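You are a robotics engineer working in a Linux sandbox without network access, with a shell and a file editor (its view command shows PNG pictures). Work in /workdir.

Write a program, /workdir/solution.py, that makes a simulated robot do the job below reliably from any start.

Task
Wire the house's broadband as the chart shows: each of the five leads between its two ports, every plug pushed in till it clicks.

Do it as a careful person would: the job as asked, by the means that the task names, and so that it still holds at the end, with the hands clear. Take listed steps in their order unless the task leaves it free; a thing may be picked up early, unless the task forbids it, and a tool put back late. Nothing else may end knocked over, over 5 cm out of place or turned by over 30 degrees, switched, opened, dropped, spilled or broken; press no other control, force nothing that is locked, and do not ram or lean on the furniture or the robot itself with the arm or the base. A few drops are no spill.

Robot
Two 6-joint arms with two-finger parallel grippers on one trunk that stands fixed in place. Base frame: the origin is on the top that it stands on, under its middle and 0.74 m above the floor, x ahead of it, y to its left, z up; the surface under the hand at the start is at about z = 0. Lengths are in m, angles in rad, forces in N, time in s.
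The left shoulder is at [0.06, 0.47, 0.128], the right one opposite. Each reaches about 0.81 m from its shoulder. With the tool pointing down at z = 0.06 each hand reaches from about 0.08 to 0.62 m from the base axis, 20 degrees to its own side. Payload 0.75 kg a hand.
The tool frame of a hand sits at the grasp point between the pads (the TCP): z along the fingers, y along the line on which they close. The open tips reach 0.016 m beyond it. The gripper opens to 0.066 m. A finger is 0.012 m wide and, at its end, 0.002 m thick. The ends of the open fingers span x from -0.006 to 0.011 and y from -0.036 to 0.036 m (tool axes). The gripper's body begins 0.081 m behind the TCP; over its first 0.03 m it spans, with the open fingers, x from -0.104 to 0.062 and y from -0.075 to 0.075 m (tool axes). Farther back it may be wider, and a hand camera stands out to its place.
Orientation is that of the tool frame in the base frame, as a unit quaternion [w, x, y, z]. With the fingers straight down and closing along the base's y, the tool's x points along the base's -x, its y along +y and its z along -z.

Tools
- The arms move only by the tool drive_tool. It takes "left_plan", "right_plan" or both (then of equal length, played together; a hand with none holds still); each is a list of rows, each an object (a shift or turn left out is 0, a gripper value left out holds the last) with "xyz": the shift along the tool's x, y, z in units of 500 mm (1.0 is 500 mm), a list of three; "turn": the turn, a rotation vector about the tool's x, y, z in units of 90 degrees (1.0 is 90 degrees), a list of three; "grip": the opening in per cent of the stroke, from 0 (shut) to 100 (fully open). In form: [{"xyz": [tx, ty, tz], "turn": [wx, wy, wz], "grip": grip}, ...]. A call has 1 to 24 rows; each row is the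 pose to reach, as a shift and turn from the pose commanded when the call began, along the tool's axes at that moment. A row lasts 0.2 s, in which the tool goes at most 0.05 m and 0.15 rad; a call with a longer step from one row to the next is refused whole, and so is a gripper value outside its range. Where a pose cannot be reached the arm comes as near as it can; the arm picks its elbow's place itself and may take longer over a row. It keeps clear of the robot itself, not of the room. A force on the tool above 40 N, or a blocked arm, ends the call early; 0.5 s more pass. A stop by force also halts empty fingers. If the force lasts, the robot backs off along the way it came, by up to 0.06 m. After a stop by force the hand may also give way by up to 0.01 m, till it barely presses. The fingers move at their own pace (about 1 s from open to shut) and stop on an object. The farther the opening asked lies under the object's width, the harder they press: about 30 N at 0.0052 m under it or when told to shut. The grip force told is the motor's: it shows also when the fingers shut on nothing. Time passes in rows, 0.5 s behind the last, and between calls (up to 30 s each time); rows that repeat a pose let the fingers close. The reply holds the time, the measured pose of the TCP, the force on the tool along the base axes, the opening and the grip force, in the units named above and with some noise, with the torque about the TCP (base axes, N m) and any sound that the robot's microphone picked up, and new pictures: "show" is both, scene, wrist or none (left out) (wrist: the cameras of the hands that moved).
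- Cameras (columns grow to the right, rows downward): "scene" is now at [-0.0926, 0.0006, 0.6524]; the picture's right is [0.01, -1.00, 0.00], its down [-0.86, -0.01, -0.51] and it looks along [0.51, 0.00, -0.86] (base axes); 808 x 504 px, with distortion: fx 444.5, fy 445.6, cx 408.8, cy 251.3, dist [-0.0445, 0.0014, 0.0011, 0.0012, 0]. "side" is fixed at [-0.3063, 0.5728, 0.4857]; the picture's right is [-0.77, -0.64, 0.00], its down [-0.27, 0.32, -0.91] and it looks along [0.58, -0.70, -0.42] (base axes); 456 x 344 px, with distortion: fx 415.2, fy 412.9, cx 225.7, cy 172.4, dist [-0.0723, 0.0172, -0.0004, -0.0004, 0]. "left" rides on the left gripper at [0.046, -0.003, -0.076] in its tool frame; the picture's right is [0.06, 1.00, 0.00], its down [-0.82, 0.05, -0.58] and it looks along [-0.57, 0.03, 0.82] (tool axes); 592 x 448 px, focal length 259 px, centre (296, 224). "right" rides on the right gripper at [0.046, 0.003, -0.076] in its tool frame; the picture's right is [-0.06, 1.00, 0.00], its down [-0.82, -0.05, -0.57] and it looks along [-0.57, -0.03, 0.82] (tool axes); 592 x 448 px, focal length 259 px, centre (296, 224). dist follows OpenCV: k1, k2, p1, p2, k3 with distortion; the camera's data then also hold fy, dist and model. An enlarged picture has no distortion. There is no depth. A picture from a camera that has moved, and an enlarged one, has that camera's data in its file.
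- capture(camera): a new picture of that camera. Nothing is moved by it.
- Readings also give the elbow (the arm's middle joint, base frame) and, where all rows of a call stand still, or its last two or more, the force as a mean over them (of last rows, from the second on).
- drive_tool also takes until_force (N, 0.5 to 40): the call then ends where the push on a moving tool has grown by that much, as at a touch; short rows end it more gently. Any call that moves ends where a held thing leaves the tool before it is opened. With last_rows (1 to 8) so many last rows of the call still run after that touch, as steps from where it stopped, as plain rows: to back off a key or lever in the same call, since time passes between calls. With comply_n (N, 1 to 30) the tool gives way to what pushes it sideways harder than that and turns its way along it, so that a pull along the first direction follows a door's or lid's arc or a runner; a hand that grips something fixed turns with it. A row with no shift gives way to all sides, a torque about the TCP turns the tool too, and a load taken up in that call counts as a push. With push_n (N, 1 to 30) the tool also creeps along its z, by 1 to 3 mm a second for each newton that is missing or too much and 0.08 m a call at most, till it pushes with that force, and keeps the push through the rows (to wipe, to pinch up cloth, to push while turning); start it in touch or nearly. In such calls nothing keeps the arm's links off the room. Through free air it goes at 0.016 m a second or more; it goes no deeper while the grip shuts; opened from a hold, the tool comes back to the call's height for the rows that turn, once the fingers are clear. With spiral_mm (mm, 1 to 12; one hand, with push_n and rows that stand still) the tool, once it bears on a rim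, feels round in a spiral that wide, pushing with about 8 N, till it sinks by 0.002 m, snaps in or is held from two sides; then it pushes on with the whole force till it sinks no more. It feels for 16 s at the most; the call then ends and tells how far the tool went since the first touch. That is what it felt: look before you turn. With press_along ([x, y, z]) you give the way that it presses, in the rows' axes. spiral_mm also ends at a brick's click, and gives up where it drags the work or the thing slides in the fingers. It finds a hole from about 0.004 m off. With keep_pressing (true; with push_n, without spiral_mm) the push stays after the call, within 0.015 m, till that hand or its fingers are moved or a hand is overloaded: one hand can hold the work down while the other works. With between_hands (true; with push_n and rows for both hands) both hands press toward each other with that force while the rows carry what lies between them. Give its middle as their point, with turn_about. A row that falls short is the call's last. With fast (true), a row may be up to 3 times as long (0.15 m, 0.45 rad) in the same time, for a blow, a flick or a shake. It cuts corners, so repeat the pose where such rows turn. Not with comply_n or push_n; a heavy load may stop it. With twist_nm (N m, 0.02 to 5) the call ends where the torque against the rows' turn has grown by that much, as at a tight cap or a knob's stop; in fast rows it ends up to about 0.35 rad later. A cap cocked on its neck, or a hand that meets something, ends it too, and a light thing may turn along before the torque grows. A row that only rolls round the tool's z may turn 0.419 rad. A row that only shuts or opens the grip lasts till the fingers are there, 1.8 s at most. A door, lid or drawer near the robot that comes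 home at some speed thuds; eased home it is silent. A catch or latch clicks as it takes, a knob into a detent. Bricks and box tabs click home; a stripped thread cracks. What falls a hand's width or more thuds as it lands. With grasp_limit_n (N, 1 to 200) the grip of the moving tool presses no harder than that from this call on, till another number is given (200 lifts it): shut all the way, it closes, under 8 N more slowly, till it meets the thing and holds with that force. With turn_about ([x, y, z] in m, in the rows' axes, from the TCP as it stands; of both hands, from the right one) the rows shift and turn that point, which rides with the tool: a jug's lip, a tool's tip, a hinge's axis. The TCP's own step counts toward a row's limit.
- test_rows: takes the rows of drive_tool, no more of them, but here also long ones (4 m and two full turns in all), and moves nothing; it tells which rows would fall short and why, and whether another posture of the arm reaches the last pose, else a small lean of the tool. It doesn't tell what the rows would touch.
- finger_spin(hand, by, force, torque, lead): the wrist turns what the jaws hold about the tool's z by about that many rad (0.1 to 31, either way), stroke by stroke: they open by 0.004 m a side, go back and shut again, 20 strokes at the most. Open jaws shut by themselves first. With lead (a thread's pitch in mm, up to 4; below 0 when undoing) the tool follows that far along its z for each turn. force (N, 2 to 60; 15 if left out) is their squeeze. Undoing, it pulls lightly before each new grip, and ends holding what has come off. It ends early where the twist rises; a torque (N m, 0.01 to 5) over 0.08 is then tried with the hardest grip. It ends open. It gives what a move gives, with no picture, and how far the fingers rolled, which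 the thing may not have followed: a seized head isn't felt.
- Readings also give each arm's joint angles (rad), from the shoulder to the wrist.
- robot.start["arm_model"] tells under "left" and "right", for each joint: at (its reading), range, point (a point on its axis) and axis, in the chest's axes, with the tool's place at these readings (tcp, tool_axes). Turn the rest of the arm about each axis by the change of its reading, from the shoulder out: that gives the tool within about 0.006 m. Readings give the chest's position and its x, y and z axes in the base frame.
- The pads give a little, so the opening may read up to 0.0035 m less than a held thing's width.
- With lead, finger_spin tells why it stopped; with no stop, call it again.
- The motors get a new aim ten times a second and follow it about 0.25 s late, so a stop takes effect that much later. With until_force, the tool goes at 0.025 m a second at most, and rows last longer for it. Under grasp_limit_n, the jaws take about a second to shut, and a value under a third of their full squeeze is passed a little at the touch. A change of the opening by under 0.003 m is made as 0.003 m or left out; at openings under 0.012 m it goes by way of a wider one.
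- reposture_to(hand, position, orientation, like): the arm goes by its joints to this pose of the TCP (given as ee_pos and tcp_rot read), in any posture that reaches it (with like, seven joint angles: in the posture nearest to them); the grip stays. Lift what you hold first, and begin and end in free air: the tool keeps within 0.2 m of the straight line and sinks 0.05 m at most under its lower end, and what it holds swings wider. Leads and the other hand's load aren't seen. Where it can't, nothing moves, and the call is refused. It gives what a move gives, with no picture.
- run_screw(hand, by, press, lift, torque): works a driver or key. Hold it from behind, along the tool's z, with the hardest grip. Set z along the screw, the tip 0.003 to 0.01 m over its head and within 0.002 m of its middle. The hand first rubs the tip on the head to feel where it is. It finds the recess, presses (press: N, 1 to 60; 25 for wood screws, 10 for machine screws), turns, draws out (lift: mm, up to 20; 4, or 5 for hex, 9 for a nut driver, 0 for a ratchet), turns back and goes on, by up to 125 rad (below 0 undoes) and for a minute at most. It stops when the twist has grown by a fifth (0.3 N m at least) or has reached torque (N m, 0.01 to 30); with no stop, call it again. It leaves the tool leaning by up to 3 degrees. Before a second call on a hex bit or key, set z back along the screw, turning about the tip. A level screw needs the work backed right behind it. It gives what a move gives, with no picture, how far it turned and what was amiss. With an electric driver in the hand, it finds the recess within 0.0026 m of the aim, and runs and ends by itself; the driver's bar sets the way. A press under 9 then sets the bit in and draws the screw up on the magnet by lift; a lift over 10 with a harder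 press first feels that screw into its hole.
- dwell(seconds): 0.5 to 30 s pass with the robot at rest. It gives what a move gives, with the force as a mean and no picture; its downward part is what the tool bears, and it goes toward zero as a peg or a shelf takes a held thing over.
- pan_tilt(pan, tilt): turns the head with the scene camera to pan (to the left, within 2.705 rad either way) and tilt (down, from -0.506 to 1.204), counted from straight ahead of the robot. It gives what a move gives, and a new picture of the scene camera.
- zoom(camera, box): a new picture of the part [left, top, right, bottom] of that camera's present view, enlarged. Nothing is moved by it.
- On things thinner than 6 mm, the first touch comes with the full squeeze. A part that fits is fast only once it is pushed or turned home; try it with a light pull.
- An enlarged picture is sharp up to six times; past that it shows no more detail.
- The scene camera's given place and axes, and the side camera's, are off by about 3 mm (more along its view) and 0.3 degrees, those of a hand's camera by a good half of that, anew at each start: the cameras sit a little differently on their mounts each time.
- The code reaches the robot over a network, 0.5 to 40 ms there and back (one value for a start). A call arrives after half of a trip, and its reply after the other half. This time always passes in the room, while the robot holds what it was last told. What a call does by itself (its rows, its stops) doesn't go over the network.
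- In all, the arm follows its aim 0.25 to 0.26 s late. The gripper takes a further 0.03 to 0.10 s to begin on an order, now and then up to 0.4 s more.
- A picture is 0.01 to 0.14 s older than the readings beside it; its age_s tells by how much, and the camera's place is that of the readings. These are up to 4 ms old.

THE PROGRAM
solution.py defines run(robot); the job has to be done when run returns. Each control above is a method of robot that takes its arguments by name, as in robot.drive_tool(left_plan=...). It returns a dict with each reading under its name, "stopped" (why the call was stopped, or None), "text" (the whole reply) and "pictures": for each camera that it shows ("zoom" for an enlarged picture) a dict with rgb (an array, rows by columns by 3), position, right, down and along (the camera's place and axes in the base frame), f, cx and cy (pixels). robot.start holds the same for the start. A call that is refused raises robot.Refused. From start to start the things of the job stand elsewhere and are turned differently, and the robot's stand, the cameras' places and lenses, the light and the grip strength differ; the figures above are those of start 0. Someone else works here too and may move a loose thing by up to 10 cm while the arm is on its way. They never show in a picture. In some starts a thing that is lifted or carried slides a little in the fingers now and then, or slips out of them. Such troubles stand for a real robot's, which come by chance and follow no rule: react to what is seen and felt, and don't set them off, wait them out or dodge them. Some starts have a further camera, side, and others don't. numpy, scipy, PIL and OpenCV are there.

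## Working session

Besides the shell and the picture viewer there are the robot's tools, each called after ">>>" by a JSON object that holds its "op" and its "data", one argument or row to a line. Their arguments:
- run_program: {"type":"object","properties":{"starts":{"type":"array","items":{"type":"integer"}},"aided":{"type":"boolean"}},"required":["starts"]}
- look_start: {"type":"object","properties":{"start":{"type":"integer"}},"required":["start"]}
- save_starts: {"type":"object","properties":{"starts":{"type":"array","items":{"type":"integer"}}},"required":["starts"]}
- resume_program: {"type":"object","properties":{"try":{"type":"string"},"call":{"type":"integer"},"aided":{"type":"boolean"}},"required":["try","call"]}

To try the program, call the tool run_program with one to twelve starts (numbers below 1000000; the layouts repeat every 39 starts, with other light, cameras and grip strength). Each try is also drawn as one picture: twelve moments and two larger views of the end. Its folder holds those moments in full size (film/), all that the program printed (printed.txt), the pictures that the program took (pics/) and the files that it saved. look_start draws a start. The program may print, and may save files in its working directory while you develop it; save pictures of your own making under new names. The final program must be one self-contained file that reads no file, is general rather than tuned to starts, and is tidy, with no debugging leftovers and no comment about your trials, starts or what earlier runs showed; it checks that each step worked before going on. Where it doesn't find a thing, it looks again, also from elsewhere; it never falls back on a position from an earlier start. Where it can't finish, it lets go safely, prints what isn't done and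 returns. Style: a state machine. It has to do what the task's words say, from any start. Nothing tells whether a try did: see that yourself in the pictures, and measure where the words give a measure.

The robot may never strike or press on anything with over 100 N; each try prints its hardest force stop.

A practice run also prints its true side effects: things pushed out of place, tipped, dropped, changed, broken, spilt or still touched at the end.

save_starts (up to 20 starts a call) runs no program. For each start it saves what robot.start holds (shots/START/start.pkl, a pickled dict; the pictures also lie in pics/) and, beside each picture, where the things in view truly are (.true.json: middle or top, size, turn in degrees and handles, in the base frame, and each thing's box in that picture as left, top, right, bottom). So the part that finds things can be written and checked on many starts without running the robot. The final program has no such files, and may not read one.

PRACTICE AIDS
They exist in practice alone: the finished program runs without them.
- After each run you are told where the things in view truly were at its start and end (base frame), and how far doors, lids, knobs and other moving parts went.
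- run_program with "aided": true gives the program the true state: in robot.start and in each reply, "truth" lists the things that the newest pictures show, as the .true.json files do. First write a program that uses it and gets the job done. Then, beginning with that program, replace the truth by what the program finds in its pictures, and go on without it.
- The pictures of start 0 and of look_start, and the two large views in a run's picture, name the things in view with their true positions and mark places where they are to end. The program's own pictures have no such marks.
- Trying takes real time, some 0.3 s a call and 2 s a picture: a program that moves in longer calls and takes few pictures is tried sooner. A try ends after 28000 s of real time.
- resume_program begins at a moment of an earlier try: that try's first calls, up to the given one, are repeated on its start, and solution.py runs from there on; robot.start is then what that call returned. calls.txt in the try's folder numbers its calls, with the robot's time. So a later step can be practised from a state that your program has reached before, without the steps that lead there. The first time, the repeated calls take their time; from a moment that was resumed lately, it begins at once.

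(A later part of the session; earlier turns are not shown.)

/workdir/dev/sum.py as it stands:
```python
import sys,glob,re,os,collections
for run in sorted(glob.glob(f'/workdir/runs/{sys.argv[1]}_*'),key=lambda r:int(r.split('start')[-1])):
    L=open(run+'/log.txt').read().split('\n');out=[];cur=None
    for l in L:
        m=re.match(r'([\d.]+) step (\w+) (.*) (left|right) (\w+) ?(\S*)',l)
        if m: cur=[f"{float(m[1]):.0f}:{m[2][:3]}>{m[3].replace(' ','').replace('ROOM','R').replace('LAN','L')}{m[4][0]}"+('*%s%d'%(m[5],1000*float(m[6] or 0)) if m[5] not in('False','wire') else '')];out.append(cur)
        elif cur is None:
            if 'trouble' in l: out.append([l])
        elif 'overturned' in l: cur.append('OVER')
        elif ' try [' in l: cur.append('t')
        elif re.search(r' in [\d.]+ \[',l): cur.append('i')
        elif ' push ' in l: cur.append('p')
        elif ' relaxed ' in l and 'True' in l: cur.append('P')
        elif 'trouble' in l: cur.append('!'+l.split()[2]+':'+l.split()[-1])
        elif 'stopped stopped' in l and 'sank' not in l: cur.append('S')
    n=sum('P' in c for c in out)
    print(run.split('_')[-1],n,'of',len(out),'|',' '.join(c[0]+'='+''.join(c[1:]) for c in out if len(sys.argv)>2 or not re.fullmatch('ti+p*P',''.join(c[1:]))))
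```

>>> {"op": "run_program", "data": {
  "starts": [21,24,46,47,57,61,40,42]
}}

```text
start 21: the program ran to its end; ended at 710 s after 417 calls; force stops 0; side effects: none; picture: runs/056_start21/film.png
truly, at the start (base frame, m): grey lead middle [0.285, 0.267, 0.003]; grey plug middle [0.376, 0.359, 0.006], turned -61.0 degrees; grey plug middle [0.411, 0.297, 0.006], turned -61.0 degrees; blue lead middle [0.235, -0.154, 0.003]; blue plug middle [0.36, -0.123, 0.006], turned -92.0 degrees; blue plug middle [0.357, -0.195, 0.006], turned -92.0 degrees; green lead middle [0.266, 0.118, 0.004]; green plug middle [0.386, 0.172, 0.006], turned -81.0 degrees; green plug middle [0.392, 0.102, 0.007], turned -79.0 degrees; yellow lead middle [0.226, -0.282, 0.003]; yellow plug middle [0.354, -0.261, 0.006], turned -97.0 degrees; yellow plug middle [0.345, -0.333, 0.006], turned -97.0 degrees; red lead middle [0.314, 0.022, 0.004]; red plug middle [0.44, -0.007, 0.006], turned -119.0 degrees; red plug middle [0.406, -0.07, 0.006], turned -120.0 degrees; wiring chart middle [0.696, 0.006, 0.173], turned -91.0 degrees
truly, at the end (base frame, m): grey lead middle [0.353, 0.183, 0.028]; grey plug middle [0.473, 0.235, 0.054], turned -90.0 degrees; grey plug middle [0.474, 0.134, 0.054], turned -90.0 degrees; blue lead middle [0.355, -0.044, 0.028]; blue plug middle [0.474, 0.02, 0.054], turned -90.0 degrees; blue plug middle [0.475, -0.112, 0.054], turned -90.0 degrees; green lead middle [0.366, -0.032, 0.028]; green plug middle [0.473, 0.088, 0.054], turned -90.0 degrees; green plug middle [0.475, -0.154, 0.054], turned -90.0 degrees; yellow lead middle [0.358, -0.105, 0.03]; yellow plug middle [0.474, -0.014, 0.054], turned -90.0 degrees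; yellow plug middle [0.474, -0.196, 0.054], turned -90.0 degrees; red lead middle [0.377, -0.092, 0.028]; red plug middle [0.474, 0.054, 0.054], turned -90.0 degrees; red plug middle [0.475, -0.238, 0.054], turned -90.0 degrees

start 24: the program ran to its end; ended at 703 s after 413 calls; force stops 0; side effects: none; picture: runs/056_start24/film.png
truly, at the start (base frame, m): grey lead middle [0.082, 0.285, 0.003]; grey plug middle [0.202, 0.334, 0.006], turned -84.0 degrees; grey plug middle [0.209, 0.262, 0.006], turned -84.0 degrees; blue lead middle [0.121, -0.118, 0.004]; blue plug middle [0.225, -0.047, 0.006], turned -76.0 degrees; blue plug middle [0.255, -0.114, 0.006], turned -71.0 degrees; green lead middle [0.06, 0.111, 0.004]; green plug middle [0.179, 0.152, 0.006], turned -91.0 degrees; green plug middle [0.19, 0.065, 0.006], turned -96.0 degrees; yellow lead middle [0.081, -0.184, 0.004]; yellow plug middle [0.207, -0.209, 0.007], turned -117.0 degrees; yellow plug middle [0.174, -0.275, 0.006], turned -118.0 degrees; red lead middle [0.146, 0.163, 0.003]; red plug middle [0.279, 0.168, 0.006], turned -104.0 degrees; red plug middle [0.254, 0.1, 0.006], turned -101.0 degrees; wiring chart middle [0.535, 0.029, 0.173], turned -89.0 degrees
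truly, at the end (base frame, m): grey lead middle [0.204, 0.234, 0.029]; grey plug middle [0.324, 0.285, 0.054], turned -90.0 degrees; grey plug middle [0.324, 0.184, 0.054], turned -90.0 degrees; blue lead middle [0.206, 0.001, 0.027]; blue plug middle [0.324, 0.07, 0.054], turned -89.0 degrees; blue plug middle [0.324, -0.062, 0.054], turned -90.0 degrees; green lead middle [0.218, 0.004, 0.034]; green plug middle [0.323, 0.137, 0.054], turned -88.0 degrees; green plug middle [0.324, -0.104, 0.054], turned -90.0 degrees; yellow lead middle [0.208, -0.055, 0.03]; yellow plug middle [0.324, 0.036, 0.054], turned -90.0 degrees; yellow plug middle [0.324, -0.146, 0.054], turned -90.0 degrees; red lead middle [0.228, -0.037, 0.028]; red plug middle [0.324, 0.104, 0.054], turned -90.0 degrees; red plug middle [0.324, -0.188, 0.054], turned -90.0 degrees

start 46: the program ran to its end; ended at 724 s after 428 calls; force stops 0; side effects: none; picture: runs/056_start46/film.png
truly, at the start (base frame, m): grey lead middle [0.261, 0.342, 0.003]; grey plug middle [0.39, 0.349, 0.006], turned -103.0 degrees; grey plug middle [0.374, 0.279, 0.006], turned -103.0 degrees; blue lead middle [0.162, -0.153, 0.004]; blue plug middle [0.288, -0.102, 0.006], turned -80.0 degrees; blue plug middle [0.28, -0.172, 0.006], turned -78.0 degrees; green lead middle [0.249, 0.152, 0.003]; green plug middle [0.378, 0.157, 0.006], turned -104.0 degrees; green plug middle [0.361, 0.087, 0.006], turned -104.0 degrees; yellow lead middle [0.165, -0.238, 0.004]; yellow plug middle [0.286, -0.246, 0.006], turned -111.0 degrees; yellow plug middle [0.282, -0.3, 0.006], turned -105.0 degrees; red lead middle [0.25, -0.047, 0.003]; red plug middle [0.353, 0.031, 0.006], turned -69.0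 degrees; red plug middle [0.379, -0.036, 0.006], turned -69.0 degrees; wiring chart middle [0.647, -0.002, 0.173], turned -89.0 degrees
truly, at the end (base frame, m): grey lead middle [0.304, 0.183, 0.029]; grey plug middle [0.423, 0.235, 0.054], turned -90.0 degrees; grey plug middle [0.424, 0.134, 0.054], turned -90.0 degrees; blue lead middle [0.309, -0.067, 0.024]; blue plug middle [0.424, 0.02, 0.054], turned -89.0 degrees; blue plug middle [0.425, -0.112, 0.054], turned -90.0 degrees; green lead middle [0.314, -0.033, 0.033]; green plug middle [0.424, 0.088, 0.054], turned -90.0 degrees; green plug middle [0.424, -0.154, 0.054], turned -91.0 degrees; yellow lead middle [0.308, -0.104, 0.03]; yellow plug middle [0.424, -0.014, 0.054], turned -90.0 degrees; yellow plug middle [0.425, -0.196, 0.054], turned -90.0 degrees; red lead middle [0.325, -0.09, 0.03]; red plug middle [0.424, 0.054, 0.054], turned -89.0 degrees; red plug middle [0.423, -0.237, 0.054], turned -92.0 degrees

start 47: the program ran to its end; ended at 854 s after 473 calls; force stops 0; side effects: none; picture: runs/056_start47/film.png
truly, at the start (base frame, m): grey lead middle [0.272, 0.223, 0.004]; grey plug middle [0.403, 0.255, 0.006], turned -88.0 degrees; grey plug middle [0.388, 0.19, 0.007], turned -86.0 degrees; blue lead middle [0.171, -0.058, 0.003]; blue plug middle [0.299, -0.042, 0.006], turned -99.0 degrees; blue plug middle [0.288, -0.113, 0.006], turned -99.0 degrees; green lead middle [0.278, 0.145, 0.004]; green plug middle [0.4, 0.12, 0.006], turned -117.0 degrees; green plug middle [0.383, 0.068, 0.006], turned -113.0 degrees; yellow lead middle [0.276, -0.255, 0.003]; yellow plug middle [0.398, -0.212, 0.006], turned -86.0 degrees; yellow plug middle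 [0.402, -0.284, 0.006], turned -87.0 degrees; red lead middle [0.281, -0.037, 0.004]; red plug middle [0.409, -0.016, 0.006], turned -96.0 degrees; red plug middle [0.401, -0.088, 0.006], turned -96.0 degrees; wiring chart middle [0.697, -0.036, 0.173], turned -89.0 degrees
truly, at the end (base frame, m): grey lead middle [0.354, 0.132, 0.028]; grey plug middle [0.474, 0.185, 0.054], turned -90.0 degrees; grey plug middle [0.474, 0.084, 0.054], turned -90.0 degrees; blue lead middle [0.355, -0.103, 0.027]; blue plug middle [0.474, -0.03, 0.054], turned -90.0 degrees; blue plug middle [0.474, -0.162, 0.054], turned -90.0 degrees; green lead middle [0.364, -0.084, 0.034]; green plug middle [0.473, 0.038, 0.054], turned -90.0 degrees; green plug middle [0.474, -0.204, 0.054], turned -90.0 degrees; yellow lead middle [0.358, -0.157, 0.03]; yellow plug middle [0.473, -0.064, 0.054], turned -89.0 degrees; yellow plug middle [0.474, -0.246, 0.054], turned -90.0 degrees; red lead middle [0.377, -0.143, 0.028]; red plug middle [0.474, 0.004, 0.054], turned -90.0 degrees; red plug middle [0.474, -0.288, 0.054], turned -90.0 degrees
descend: the fingers did not get down beside the lead

start 57: the program ran to its end; ended at 679 s after 396 calls; force stops 0; side effects: none; picture: runs/056_start57/film.png
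truly, at the start (base frame, m): grey lead middle [0.15, 0.274, 0.004]; grey plug middle [0.285, 0.302, 0.006], turned -90.0 degrees; grey plug middle [0.262, 0.233, 0.006], turned -90.0 degrees; blue lead middle [0.099, -0.131, 0.003]; blue plug middle [0.225, -0.103, 0.006], turned -94.0 degrees; blue plug middle [0.22, -0.175, 0.006], turned -94.0 degrees; green lead middle [0.117, 0.195, 0.004]; green plug middle [0.233, 0.147, 0.006], turned -129.0 degrees; green plug middle [0.197, 0.093, 0.006], turned -126.0 degrees; yellow lead middle [0.143, -0.277, 0.003]; yellow plug middle [0.271, -0.256, 0.006], turned -97.0 degrees; yellow plug middle [0.262, -0.328, 0.006], turned -97.0 degrees; red lead middle [0.147, -0.032, 0.003]; red plug middle [0.258, 0.036, 0.006], turned -75.0 degrees; red plug middle [0.277, -0.034, 0.006], turned -75.0 degrees; wiring chart middle [0.548, -0.036, 0.173], turned -90.0 degrees
truly, at the end (base frame, m): grey lead middle [0.204, 0.183, 0.028]; grey plug middle [0.324, 0.235, 0.054], turned -91.0 degrees; grey plug middle [0.324, 0.134, 0.054], turned -90.0 degrees; blue lead middle [0.208, -0.063, 0.025]; blue plug middle [0.324, 0.02, 0.054], turned -89.0 degrees; blue plug middle [0.324, -0.112, 0.054], turned -90.0 degrees; green lead middle [0.215, -0.033, 0.033]; green plug middle [0.324, 0.088, 0.054], turned -90.0 degrees; green plug middle [0.324, -0.154, 0.054], turned -91.0 degrees; yellow lead middle [0.208, -0.105, 0.03]; yellow plug middle [0.324, -0.014, 0.054], turned -90.0 degrees; yellow plug middle [0.324, -0.196, 0.054], turned -90.0 degrees; red lead middle [0.225, -0.089, 0.03]; red plug middle [0.324, 0.054, 0.054], turned -90.0 degrees; red plug middle [0.324, -0.237, 0.054], turned -92.0 degrees
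descend: the fingers did not get down beside the lead

start 61: the program ran to its end; ended at 1611 s after 850 calls; force stops 0; side effects: none; picture: runs/056_start61/film.png
truly, at the start (base frame, m): grey lead middle [0.19, 0.191, 0.003]; grey plug middle [0.312, 0.233, 0.006], turned -87.0 degrees; grey plug middle [0.315, 0.161, 0.006], turned -87.0 degrees; blue lead middle [0.177, -0.288, 0.006]; blue plug middle [0.289, -0.225, 0.006], turned -82.0 degrees; blue plug middle [0.302, -0.296, 0.006], turned -81.0 degrees; green lead middle [0.188, 0.001, 0.003]; green plug middle [0.306, 0.055, 0.006], turned -82.0 degrees; green plug middle [0.316, -0.017, 0.006], turned -82.0 degrees; yellow lead middle [0.099, -0.222, 0.004]; yellow plug middle [0.225, -0.245, 0.007], turned -118.0 degrees; yellow plug middle [0.195, -0.311, 0.006], turned -117.0 degrees; red lead middle [0.159, -0.157, 0.004]; red plug middle [0.272, -0.094, 0.006], turned -77.0 degrees; red plug middle [0.289, -0.163, 0.006], turned -76.0 degrees; wiring chart middle [0.591, -0.126, 0.173], turned -92.0 degrees
truly, at the end (base frame, m): grey lead middle [0.254, 0.082, 0.028]; grey plug middle [0.374, 0.135, 0.054], turned -90.0 degrees; grey plug middle [0.374, 0.034, 0.054], turned -90.0 degrees; blue lead middle [0.257, -0.158, 0.028]; blue plug middle [0.374, -0.08, 0.054], turned -89.0 degrees; blue plug middle [0.373, -0.212, 0.054], turned -91.0 degrees; green lead middle [0.264, -0.133, 0.034]; green plug middle [0.374, -0.012, 0.054], turned -89.0 degrees; green plug middle [0.374, -0.254, 0.054], turned -91.0 degrees; yellow lead middle [0.084, -0.163, 0.005]; yellow plug middle [0.179, -0.298, 0.006], turned 53.0 degrees; yellow plug middle [0.198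, -0.026, 0.006], turned 127.0 degrees; red lead middle [0.274, -0.189, 0.031]; red plug middle [0.374, -0.046, 0.054], turned -89.0 degrees; red plug middle [0.373, -0.337, 0.054], turned -92.0 degrees
descend: the yellow lead is not where it was seen
descend: the yellow lead is not where it was seen
descend: the yellow lead is not where it was seen
hover: the hand cannot get at the yellow lead
descend: the fingers did not get down beside the lead
descend: the fingers did not get down beside the lead
survey: too many tries
Not done: the yellow lead is not in LAN 4.
Not done: the yellow lead is not in ROOM 3.

start 40: the program ran to its end; ended at 740 s after 436 calls; force stops 1, the hardest at 49 N; side effects: none; picture: runs/056_start40/film.png
truly, at the start (base frame, m): grey lead middle [0.323, 0.365, 0.003]; grey plug middle [0.447, 0.401, 0.006], turned -90.0 degrees; grey plug middle [0.447, 0.329, 0.006], turned -90.0 degrees; blue lead middle [0.186, 0.013, 0.004]; blue plug middle [0.312, 0.053, 0.006], turned -85.0 degrees; blue plug middle [0.308, -0.012, 0.007], turned -86.0 degrees; green lead middle [0.265, 0.124, 0.003]; green plug middle [0.366, 0.205, 0.006], turned -67.0 degrees; green plug middle [0.393, 0.138, 0.006], turned -67.0 degrees; yellow lead middle [0.201, -0.24, 0.003]; yellow plug middle [0.3, -0.157, 0.006], turned -66.0 degrees; yellow plug middle [0.329, -0.222, 0.006], turned -66.0 degrees; red lead middle [0.292, -0.036, 0.003]; red plug middle [0.393, 0.045, 0.006], turned -67.0 degrees; red plug middle [0.421, -0.022, 0.006], turned -67.0 degrees; wiring chart middle [0.696, 0.065, 0.173], turned -90.0 degrees
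truly, at the end (base frame, m): grey lead middle [0.353, 0.234, 0.028]; grey plug middle [0.474, 0.285, 0.054], turned -90.0 degrees; grey plug middle [0.473, 0.185, 0.054], turned -91.0 degrees; blue lead middle [0.365, -0.027, 0.02]; blue plug middle [0.474, 0.07, 0.054], turned -89.0 degrees; blue plug middle [0.474, -0.062, 0.054], turned -89.0 degrees; green lead middle [0.365, 0.017, 0.032]; green plug middle [0.474, 0.138, 0.054], turned -90.0 degrees; green plug middle [0.474, -0.104, 0.054], turned -90.0 degrees; yellow lead middle [0.358, -0.054, 0.029]; yellow plug middle [0.473, 0.036, 0.054], turned -89.0 degrees; yellow plug middle [0.474, -0.146, 0.054], turned -90.0 degrees; red lead middle [0.378, -0.041, 0.029]; red plug middle [0.474, 0.104, 0.054], turned -90.0 degrees; red plug middle [0.474, -0.187, 0.054], turned -92.0 degrees
descend: the hand cannot get at the red lead
hover: the red lead is not where it was seen
draw_out: the right arm stopped in row 18 (right hand): the force on the tool passed its limit at 49 N (the readings are from after the stop); the commanded pose is now the measured one
hover: the red lead is not where it was seen

start 42: the program ran to its end; ended at 738 s after 421 calls; force stops 0; side effects: none; picture: runs/056_start42/film.png
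truly, at the start (base frame, m): grey lead middle [0.278, 0.363, 0.003]; grey plug middle [0.404, 0.392, 0.006], turned -93.0 degrees; grey plug middle [0.4, 0.32, 0.006], turned -93.0 degrees; blue lead middle [0.21, -0.042, 0.003]; blue plug middle [0.316, 0.032, 0.006], turned -71.0 degrees; blue plug middle [0.339, -0.036, 0.006], turned -71.0 degrees; green lead middle [0.279, 0.236, 0.003]; green plug middle [0.406, 0.26, 0.006], turned -95.0 degrees; green plug middle [0.4, 0.188, 0.006], turned -95.0 degrees; yellow lead middle [0.218, -0.245, 0.003]; yellow plug middle [0.334, -0.188, 0.006], turned -80.0 degrees; yellow plug middle [0.347, -0.259, 0.006], turned -80.0 degrees; red lead middle [0.275, 0.039, 0.004]; red plug middle [0.396, 0.086, 0.006], turned -84.0 degrees; red plug middle [0.403, 0.014, 0.006], turned -84.0 degrees; wiring chart middle [0.685, 0.096, 0.173], turned -91.0 degrees
truly, at the end (base frame, m): grey lead middle [0.353, 0.232, 0.029]; grey plug middle [0.473, 0.285, 0.054], turned -90.0 degrees; grey plug middle [0.474, 0.184, 0.054], turned -90.0 degrees; blue lead middle [0.355, 0.006, 0.029]; blue plug middle [0.474, 0.07, 0.054], turned -90.0 degrees; blue plug middle [0.474, -0.062, 0.054], turned -90.0 degrees; green lead middle [0.363, 0.017, 0.034]; green plug middle [0.473, 0.138, 0.054], turned -90.0 degrees; green plug middle [0.474, -0.104, 0.054], turned -91.0 degrees; yellow lead middle [0.359, -0.056, 0.028]; yellow plug middle [0.474, 0.036, 0.054], turned -89.0 degrees; yellow plug middle [0.475, -0.146, 0.054], turned -90.0 degrees; red lead middle [0.378, -0.037, 0.032]; red plug middle [0.474, 0.104, 0.054], turned -90.0 degrees; red plug middle [0.475, -0.188, 0.054], turned -90.0 degrees
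carry: LAN 4 is not in sight
```

```bash
cd /workdir && python3 dev/sum.py 056
```

```text
start21 10 of 15 | 27:gre>R2l*layhook0= 274:gre>R2r*draw45= 303:gre>R2r*lay30= 441:blu>L3r*draw55= 530:blu>R1r*lay95=
start24 10 of 15 | 25:yel>L4r*layhook0= 152:yel>L4r=ttiiippP 308:gre>R2l*draw75= 337:gre>R2l*lay30= 516:red>R4l*draw85= 544:red>R4l*lay30=
start40 10 of 17 | 181:red>L2l=!descend:lead 205:red>L2l*draw85= 234:red>L2l*draw65=!hover:seen 255:red>L2r*draw195=S!draw_out:stop) 299:red>L2l*lay55=!hover:seen 318:red>L2r*draw195= 349:red>L2r*lay0=
start42 10 of 15 | 134:blu>L3l*lay30= 174:yel>L4r=!carry:sight 317:blu>R1r*draw85= 348:blu>R1r*lay30= 487:gre>R2l*lay0=
start46 10 of 14 | 28:yel>L4r*layhook0= 218:red>L2l=tiiiitiiippP 283:yel>L4r*draw45= 313:yel>L4r*lay30= 354:yel>L4r=ttiiiipppP 466:gre>R2l*lay0= 602:gre>WANl=tiiiitiiiippppP
start47 10 of 18 | 28:gre>WANl*layhook0= 225:blu>L3r=OVER 323:yel>L4r*draw65= 402:yel>R3r*lay95= 498:gre>R2l*lay0= 586:gre>L1l=!descend:lead 616:gre>L1r*lay55= 654:gre>L1r*lay30=
start57 10 of 14 | 27:gre>WANl*layhook0= 209:red>L2l=!descend:lead 238:red>L2l*lay30= 421:gre>R2l*lay0=
start61 8 of 40 | 118:yel>L4r*layhook75= 153:yel>R3r=OVER!descend:seen 183:yel>R3r=OVER!descend:seen 211:yel>R3r*lay30=!descend:seen 336:yel>L4r*draw45= 363:yel>L4r=OVER 406:yel>L4r=OVER 445:yel>R3r*lay45= 677:yel>R3r=OVER 719:yel>R3r=OVER 762:yel>L4l*draw195=!hover:lead 783:yel>L4r*draw125= 818:yel>L4r=OVER 858:yel>R3r=OVER 898:yel>R3r=OVER 938:yel>R3r=OVER 977:yel>R3r=OVER 1016:yel>R3r=OVER 1056:yel>L4r*draw105= 1088:yel>L4r=OVER 1128:yel>L4r=OVER 1170:yel>L4r=OVER 1212:yel>R3r=OVER 1251:yel>R3r=OVER 1290:yel>L4r=OVER 1331:yel>R3r=OVER!descend:lead 1369:yel>L4r=OVER 1413:yel>R3r=OVER 1451:yel>L4r=OVER 1492:yel>R3r=OVER 1530:yel>R3r=OVER!descend:lead 1568:yel>L4r=OVER!survey:tries
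```

```bash
cd /workdir && ls && wc -l src/*.py && ls runs | tail -20
```

```text
dev
pics
runs
shots
solution.py
src
start0
  201 src/a_geom.py
   96 src/b_board.py
  217 src/c_plug.py
   66 src/d_chart.py
  147 src/d_survey.py
  259 src/e_arm.py
  332 src/f_plan.py
  388 src/g_job.py
 1706 total
051_start24
051_start26
051_start7
051_start8
052_start18
052_start21
052_start22
052_start24
052_start26
053_start21
054_start21
055_start8
056_start21
056_start24
056_start40
056_start42
056_start46
056_start47
056_start57
056_start61
```

```bash
cd /workdir && cat src/f_plan.py
```

```text
# ---------------------------------------------------- choosing what to do next

LEANS = np.array([30, 25, 35, 20, 40, 45]) * DEG  # of a hand that brings a plug to its port
STEEP_LEANS = np.array([10, 0]) * DEG
SLEEVE_END = 0.03  # how far behind a plug its cord can first be taken
CLEAR_BY = 0.052  # how far the hand comes and goes along its fingers, so as to pass the plugs in the ports
HOVER = 0.072     # from how far back along its fingers it first looks at what it is to take
CARRY_HEIGHT = 0.088


def grasp_pose(lean):
    """The tool in a plug's frame, with the finger ends just above the table and behind the boot's front."""
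    corners = FINGER_TIP @ tool_turn(lean).T
    return pose((-6.7 * MM - corners[:, 0].max(), 0, -4.8 * MM - corners[:, 2].min()), tool_turn(lean))


def ahead(T, distance):
    return T @ pose((distance, 0, 0))


@dataclass
class Hook:
    """Where a lead's end runs over a leg of another lead and then under it, like a link of a chain."""
    colour: str        # of the other lead
    leg: np.ndarray    # a frame along that leg
    side: int          # the side of the leg on which the end would lie free
    pivot: np.ndarray  # where it runs under


@dataclass
class End:
    """A loose end of a lead."""
    colour: str
    port: str
    plug: np.ndarray    # its pose, if it shows
    course: np.ndarray  # the cord, from the plug on
    cost: float
    under: dict = None  # for each other lead: the points of the course at which that one lies on top
    hook: Hook = None


@dataclass
class Step:
    """One errand: an arm takes a lead's end, to wire it, lay it elsewhere or draw it out from under others."""
    errand: str
    end: End
    spot: np.ndarray  # what the fingers take: the plug's frame, or a like one on its cord
    behind: float     # how far behind the plug that is
    cost: float = 0
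    arm: Arm = None
    grasp: np.ndarray = None


class Planner:
    """Weighs the errands that the table offers."""

    def __init__(self, arms, board, chart):
        self.arms, self.board, self.chart = arms, board, chart
        self.table, self.ends, self.leads, self.wired, self.tried = None, [], {}, set(), []

    def next_step(self, table):
        self.table = table
        self.leads = {colour: table.hanging(colour) if self.begun(colour) else table.maps[colour] for colour in self.chart}
        self.ends = [end for colour in self.chart for end in self.loose_ends(colour)]
        self.find_crossings()
        turns = self.order_costs()
        hooked = {colour for end in self.ends if end.hook for colour in (end.colour, end.hook.colour)}
        steps = [step for end in self.ends for step in self.steps_for(
            end, 8 if end.hook else end.cost + turns.get(end.colour, 0) + 20 * (end.colour in hooked))]
        steps.sort(key=lambda step: step.cost)
        trace("survey", survey=table, steps=steps)
        best = None
        for step in steps:
            if best and step.cost >= best.cost:
                break
            if self.choose_grasp(step):
                if step.errand != "wire":
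                    step.cost += (self.place_for if step.errand == "lay" else self.draw_for)(step, inv(step.grasp))[0]
                if step.cost < (best.cost if best else np.inf):
                    best = step
        if best:
            self.tried.append((best.end.port, best.spot[:2, 3].copy()))
        return best

    def on_board(self, points):
        return move(inv(self.board), points)

    def lying(self, x, y, yaw):
        """The pose of a plug on the table, from its place and heading in the board's frame."""
        return self.board @ flat_pose(x, y, LYING_HEIGHT - PORT_HEIGHT, yaw)

    def begun(self, colour):
        return bool(self.wired & set(self.chart[colour]))

    def other_port(self, end):
        return next(name for name in self.chart[end.colour] if name != end.port)

    # How the leads lie

    def course_from(self, colour, port):
        return self.table.follow(colour, port_pose(self.board, port)[:3, 3], yaw_of(self.board) + np.pi)

    def loose_ends(self, colour):
        ports = self.chart[colour]
        free = [port for port in ports if port not in self.wired]
        plugs = [plug.T for plug in self.table.plugs[colour] if plug.score > (0.7 if colour == "grey" else 0.6)]
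        plugs = [plug for plug in plugs if self.table.at(self.table.open, move(plug, BOOT.mean(0))) > 0.5][:len(free)]
        ends = [(plug, self.table.follow(colour, plug[:3, 3], yaw_of(plug) + np.pi)) for plug in plugs]
        if len(free) == 1:
            ends.append((None, self.course_from(colour, ports[1 - ports.index(free[0])])[::-1]))
        elif free and len(plugs) < 2:
            course = ends[0][1] if ends else self.table.whole_course(colour)
            ends += [(None, course[::-1]), (None, course)][:2 - len(plugs)]
        for k, (plug, course) in enumerate(ends):
            if len(free) == 1:
                yield End(colour, free[0], plug, course, 4 * (plug is None))
            elif len(course) > 8:
                # A lead is best begun with the plug that draws its loop open, which leaves the other one in the clear.
                end = flat_pose(*course[0], 0, heading(course[0] - course[8]))
                rest = ends[1 - k][1][:1] if len(plugs) == 2 else course
                outward = -np.sign((rest.mean(0) - course[0]) @ end[:2, 1])
                port = ports[int(outward < 0)]
                opening = outward * (PORTS[port] - self.on_board(end[:3, 3])[1])
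                short = (PORTS[ports[0]] - PORTS[ports[1]] - 0.07) / 2 - opening
                cost = 4 * (plug is None) + np.clip(short, 0, 0.03) / 0.02 + np.clip(-opening, 0, 0.12) / 0.02
                # On its tether, the other plug has to come within reach of an arm that gets to its port.
                farthest = self.lying(-0.1, PORTS[port] - outward * 0.255, -outward * 0.85)
                yield End(colour, port, plug, course, cost + 4 * (not self.handy(self.takers(ports[int(outward > 0)]), [farthest])))

    def find_crossings(self):
        """Notes where each end lies under other leads, and which ends are hooked through one another."""
        cords = {colour: np.vstack([np.ones((1, 2))] + [end.course for end in self.ends if end.colour == colour]
                                   + [self.course_from(colour, port) for port in self.wired & set(ports)])
                 for colour, ports in self.chart.items()}
        for end in self.ends:
            end.under = {other: [k for k in self.table.hidden_by(other, end.colour, end.course)
                                 if norm(cords[other] - end.course[k]).min() < 9 * MM] for other in cords}
        for end, other in itertools.permutations([end for end in self.ends if not self.begun(end.colour)], 2):
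            under, crossed = (min(ks, default=0) for ks in (end.under[other.colour], other.under[end.colour]))
            over = norm(end.course[:under + 1] - other.course[crossed])
            straight = all(norm(course[k] - course[0]) > 0.8 * k * CORD_STEP for course, k in ((end.course, under), (other.course, crossed)))
            if straight and over.min() < 9 * MM and over.argmin() < under - 2:
                leg = flat_pose(*other.course[0], LYING_HEIGHT, heading(other.course[0] - other.course[crossed]))
                end.hook = Hook(other.colour, leg, -np.sign((end.course[0] - other.course[0]) @ leg[:2, 1]), end.course[under])

    def covered(self, end):
        """The points of an end's course at which any other lead lies on top."""
        return np.array(sorted(itertools.chain(*end.under.values())), int)

    # The order of the leads

    def hindrance(self, first, later):
        """How much a lead, hanging from its two ports, will be in the way of one that is wired after it."""
        left, right = (PORTS[name] for name in self.chart[first])
        half, along = (left - right) / 2, np.linspace(-1, 1, 101)
        loop = np.c_[-0.034 - (0.215 - 0.42 * half) * (1 - np.abs(along) ** (0.24 / half)), right + half * (1 + along)]
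        left, right = (PORTS[name] for name in self.chart[later])
        cost = any(right < PORTS[name] < left for name in self.chart[first]) * (0.093 / (left - right)) ** 2
        cost += 3 * any(end.under[later] for end in self.ends if end.colour == first)
        for end in self.ends:
            if end.colour == later and end.plug is not None:
                x, y, _ = self.on_board(move(end.plug, GRASPED))
                cost += np.exp(-(norm(loop - (x, y)).min() / 0.035) ** 2) + 0.3 * (x > np.interp(y, loop[:, 1], loop[:, 0]))
        return cost

    def order_costs(self):
        """For each lead that is not begun: the cost of beginning it next. Begun ones are to be finished first."""
        waiting = [colour for colour in self.chart if not self.begun(colour)]
        pairs = {pair: self.hindrance(*pair) for pair in itertools.permutations(waiting, 2)}
        totals = {order: sum(pairs[pair] for pair in itertools.combinations(order, 2)) for order in itertools.permutations(waiting)}
        return {colour: 22 + 5 * (min(totals[order] for order in totals if order[0] == colour) - min(totals.values()))
                for colour in waiting}

    # Where to take a lead

    def steps_for(self, end, cost):
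        course, covered, steps = end.course, self.covered(end), []
        if end.plug is not None:
            steps += [Step("wire", end, end.plug, 0, 30 * bool(end.hook)), Step("lay", end, end.plug, 0, 1.5),
                      Step("lay", end, ahead(end.plug, -SLEEVE_END), SLEEVE_END, 1.7)]
        for k in range(9, min(46, len(course) - 4), 2):
            spot = flat_pose(*course[k], CORD_RADIUS, heading(course[k - 1] - course[k + 3]))
            steps.append(Step("draw", end, spot, k * CORD_STEP, 3 + k / 20) if (covered < k).any() else
                         Step("lay", end, spot, k * CORD_STEP, 1.5 + (k / 14) ** 2))
        high, low = self.other_leads(end.colour, False), self.other_leads(end.colour, True)
        weights = self.table.at(self.table.low, course[covered]) if len(covered) else 0
        # A loose lead that lies on top would be dragged along, and is better taken away first.
        dragged = min((min(points) for colour, points in end.under.items() if points and not self.begun(colour)), default=np.inf)
        steps = [step for step in steps if step.spot[0, 3] > 0.03]
        for step in steps:
            step.cost += 25 * (dragged * CORD_STEP < step.behind + 0.05)
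            beyond = covered * CORD_STEP - step.behind  # a cord that lies across just behind the fingers would be lifted too
            step.cost += cost + (step.errand != "draw") * (8 * weights * (beyond >= 0) * (2 - beyond / 0.04).clip(0, 1)).max(initial=0)
            step.cost += 10 * self.crowding(high if step.behind else low, step.spot)
            step.cost += sum(0.5 + 4 * (norm(at - step.spot[:2, 3]) < 12 * MM) for name, at in self.tried if name == end.port)
        return steps

    def other_leads(self, colour, lying):
        """A map of the other leads; if lying, the cords that hang high from their ports count for little."""
        return np.max([lead * (self.table.low if lying and self.begun(other) else 1)
                       for other, lead in self.leads.items() if other != colour], 0).astype(np.float32)

    def crowding(self, others, spot, margin=0):
        """About how many cords lie where the fingers would come down on this spot."""
        points = grid(np.arange(-20 - margin, 2 + margin), np.arange(-14 - margin, 15 + margin), [0]) * MM
        return float(self.table.at(others, move(spot, points)).mean() / 0.2)

    def crossings(self, others, start, end):
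        """About how many cords lie across the straight way between two poses."""
        points = np.linspace(start[:3, 3], end[:3, 3], int(norm((end - start)[:2, 3]) / MM) + 1)
        return float(self.table.at(others, points).sum() / 7)

    def hand_is_clear(self, tool):
        """Whether the hand keeps off the table, the board, its boxes and the plugs in them, on its way down to this pose."""
        x, y, z = self.on_board(np.vstack([move(behind_tool(tool, back), HAND) for back in (0, 0.015, 0.03)])).T
        hit = (y > BOARD_ENDS[0]) & (y < BOARD_ENDS[1]) & np.where(z < -0.033, x > -0.023, (x > -0.004) & (z < 0.036))
        for port in self.wired:
            hit |= (x > -0.038) & (np.abs(z) < 0.01) & (np.abs(y - PORTS[port]) < 0.01)
        return not hit.any() and move(tool, BODY)[:, 2].min() > 0.01

    def port_ease(self, arm, port, grasp):
        seat = port_pose(self.board, port)
        return arm.ease(seat @ grasp, ahead(seat, -0.05) @ grasp)

    def takers(self, port):
        """The arms and grasps with which a plug is easily brought to this port."""
        return [(arm, grasp) for arm in self.arms for grasp in map(grasp_pose, LEANS[[0, 3, 4]])
                if self.port_ease(arm, port, grasp) > 0.3]

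    @staticmethod
    def handy(takers, rests):
        """Whether one of the takers reaches a plug in all of these poses, with a little to spare."""
        return any(arm.ease(*(pose((0.012, -0.016 * arm.sign, 0)) @ rest @ grasp for rest in rests),
                            *(behind_tool(rest @ grasp, HOVER + 0.01) for rest in rests)) > 0.35 for arm, grasp in takers)

    def choose_grasp(self, step):
        """Gives the step the arm and the lean that suit it best; tells whether any do."""
        choices, port = [], step.end.port
        leans = np.r_[LEANS, STEEP_LEANS] if step.behind else LEANS
        for arm, (rank, lean) in itertools.product([step.arm] if step.arm else self.arms, enumerate(leans)):
            grasp = grasp_pose(lean)
            tool = step.spot @ grasp
            ease = self.hand_is_clear(tool) and arm.ease(tool, behind_tool(tool, CLEAR_BY))
            if step.errand == "wire" and ease:
                ease = min(ease, self.port_ease(arm, port, grasp))
            far = behind_tool(tool, HOVER)
            if ease > 0.3 and arm.ease(far, above(far, 0.04)):
                lever = abs(port_pose(self.board, port)[1, 3] - arm.chain.points[0][1])
                choices.append((1 - ease + 0.05 * rank + lever, arm, grasp))
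        if choices:
            _, step.arm, step.grasp = min(choices, key=lambda choice: choice[0])
        return bool(choices)

    # Where to bring a lead

    def slack(self, step, point):
        """How much cord is to spare between a lead's wired end and the fingers at this point."""
        other = self.other_port(step.end)
        used = norm(port_pose(self.board, other)[:3, 3] - point) if other in self.wired else 0
        return LEAD_LENGTH - step.behind - used

    def carry_height(self, step, *tools):
        """The height at which the step's plug hangs free, as far as the arm and the cord allow it over these poses."""
        for height in np.arange(step.behind + 0.04, CARRY_HEIGHT, -0.01):
            raised = [above(tool, height) for tool in tools]
            if step.arm.ease(*raised) and all(self.slack(step, tool[:3, 3]) > 0.07 for tool in raised):
                return height
        return CARRY_HEIGHT

    def draw_for(self, step, held):
        """Where to draw a cord along the table for its plug to come out from under other leads.
        Gives the cost and the tool's pose there."""
        covered, others = self.covered(step.end), self.other_leads(step.end.colour, False)
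        last = covered[covered * CORD_STEP < step.behind].max()
        pivot, best = step.end.course[last], (np.inf, step.spot @ inv(held))
        for turn, length in grid(np.arange(-60, 61, 30) * DEG, np.arange(0.04, 0.21, 0.04)):
            there = ahead(step.spot @ pose(turn=(0, 0, turn)), -length)
            drawn = norm(there[:2, 3] - pivot) - (step.behind - last * CORD_STEP)
            cost = abs(last * CORD_STEP + 0.05 - drawn) / 0.04 + abs(turn) + 2 * self.crossings(others, step.spot, there)
            tool = there @ inv(held)
            if drawn > 0.02 and cost < best[0] and self.slack(step, there[:3, 3]) > 0.05 and step.arm.ease(tool, above(tool, 0.09)) > 0.2:
                best = cost, tool
        return best

    def places_to_unhook(self, step, others):
        """Places across the leg of the other lead, from where the plug's cord passes under that lead only."""
        leg, side, pivot = step.end.hook.leg, step.end.hook.side, step.end.hook.pivot
        for x, y in grid(np.arange(-0.16, 0.13, 0.01), side * np.array([0.028, 0.036, 0.044])):
            at = move(leg, (x, y, 0))
            place = flat_pose(*at, heading(unit(at[:2] - pivot) + leg[:2, 0]))
            if self.on_board(at)[0] < -0.07 and (at[:2] - pivot) @ leg[:2, 0] > 0.03:
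                yield abs(norm(at[:2] - pivot) - norm(step.end.course[0] - pivot)) / 0.03 + 5 * self.crowding(others, place, 8), [place]

    def places_by_port(self, step, others):
        """Clear places before the board: for each its cost, and how the plug may come to lie there."""
        end, other = step.end, self.other_port(step.end)
        outward, tied = np.sign(PORTS[end.port] - PORTS[other]), other in self.wired
        now = self.on_board(ahead(step.spot, step.behind)[:3, 3])[:2]
        middle = self.on_board([*end.course[:43][-1], 0])[:2]
        pivots = [self.on_board([*end.course[k], 0])[:2] for k in self.covered(end)[:1] if k < 36]
        over = [self.leads[colour] for colour, points in end.under.items() if min(points, default=36) < 36]
        for x, y in grid(-np.arange(0.085, 0.31, 0.015), PORTS[end.port] + np.arange(-0.27, 0.28, 0.015)):
            span = outward * (y - PORTS[other])
            # Once it is let go, the springy cord turns the plug outward by about this angle.
            sprung = min(max(tied * (2.4 * span - 5.2 * x - 0.37), outward * heading((x, y) - middle) - 0.14), 1.2)
            place = self.lying(x, y, 0.7 * outward * sprung)
            taken = ahead(place, -step.behind)
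            if tied and (span < 0.06 or np.hypot(x, span) > 0.35 or self.slack(step, taken[:3, 3]) < 0.08):
                continue
            cost = 5 * self.crowding(others, ahead(place, 0.005), 12) + norm(now - (x, y)) / 0.2 + abs(y - PORTS[end.port]) / 0.4
            cost += 0.4 * self.crossings(others, step.spot, taken) + 0.8 * self.crossings(others, place, ahead(taken, -0.08))
            cost += sum(norm(at - place[:2, 3]) < 0.03 for name, at in self.tried if name == end.port)
            cost += max(np.hypot(x, span) - 0.29, 0) / 0.01 if tied else max(outward * (now[1] - y), 0) / 0.04
            cost += 4 * sum(self.crossings(lead, step.spot, taken) for lead in over)  # it would wind round these
            cost += sum(max(0.08 - ((x, y) - pivot) @ unit(now - pivot), 0) / 0.01 for pivot in pivots)
            yield cost, [place, place @ pose(turn=(0, 0, outward * (0.3 * sprung + 0.15)))]

    def place_for(self, step, held):
        """A place for the step's plug, if possible one from where an arm can take it to its port.
        Gives its cost and the tool's pose there; where there is none, the pose where it was taken."""
        places, makeshift = (self.places_to_unhook, 0) if step.end.hook else (self.places_by_port, 12)
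        takers, best = self.takers(step.end.port), (np.inf, step.spot @ inv(held))
        for cost, rests in sorted(places(step, self.other_leads(step.end.colour, False)), key=lambda entry: entry[0]):
            if cost >= best[0]:
                break
            tool = ahead(rests[0], -step.behind) @ inv(held)
            cost += 0 if self.handy(takers, rests) else makeshift
            if cost < best[0] and self.hand_is_clear(tool) and step.arm.ease(tool, above(tool, CARRY_HEIGHT)) > 0.3:
                best = cost, tool
        return best
```

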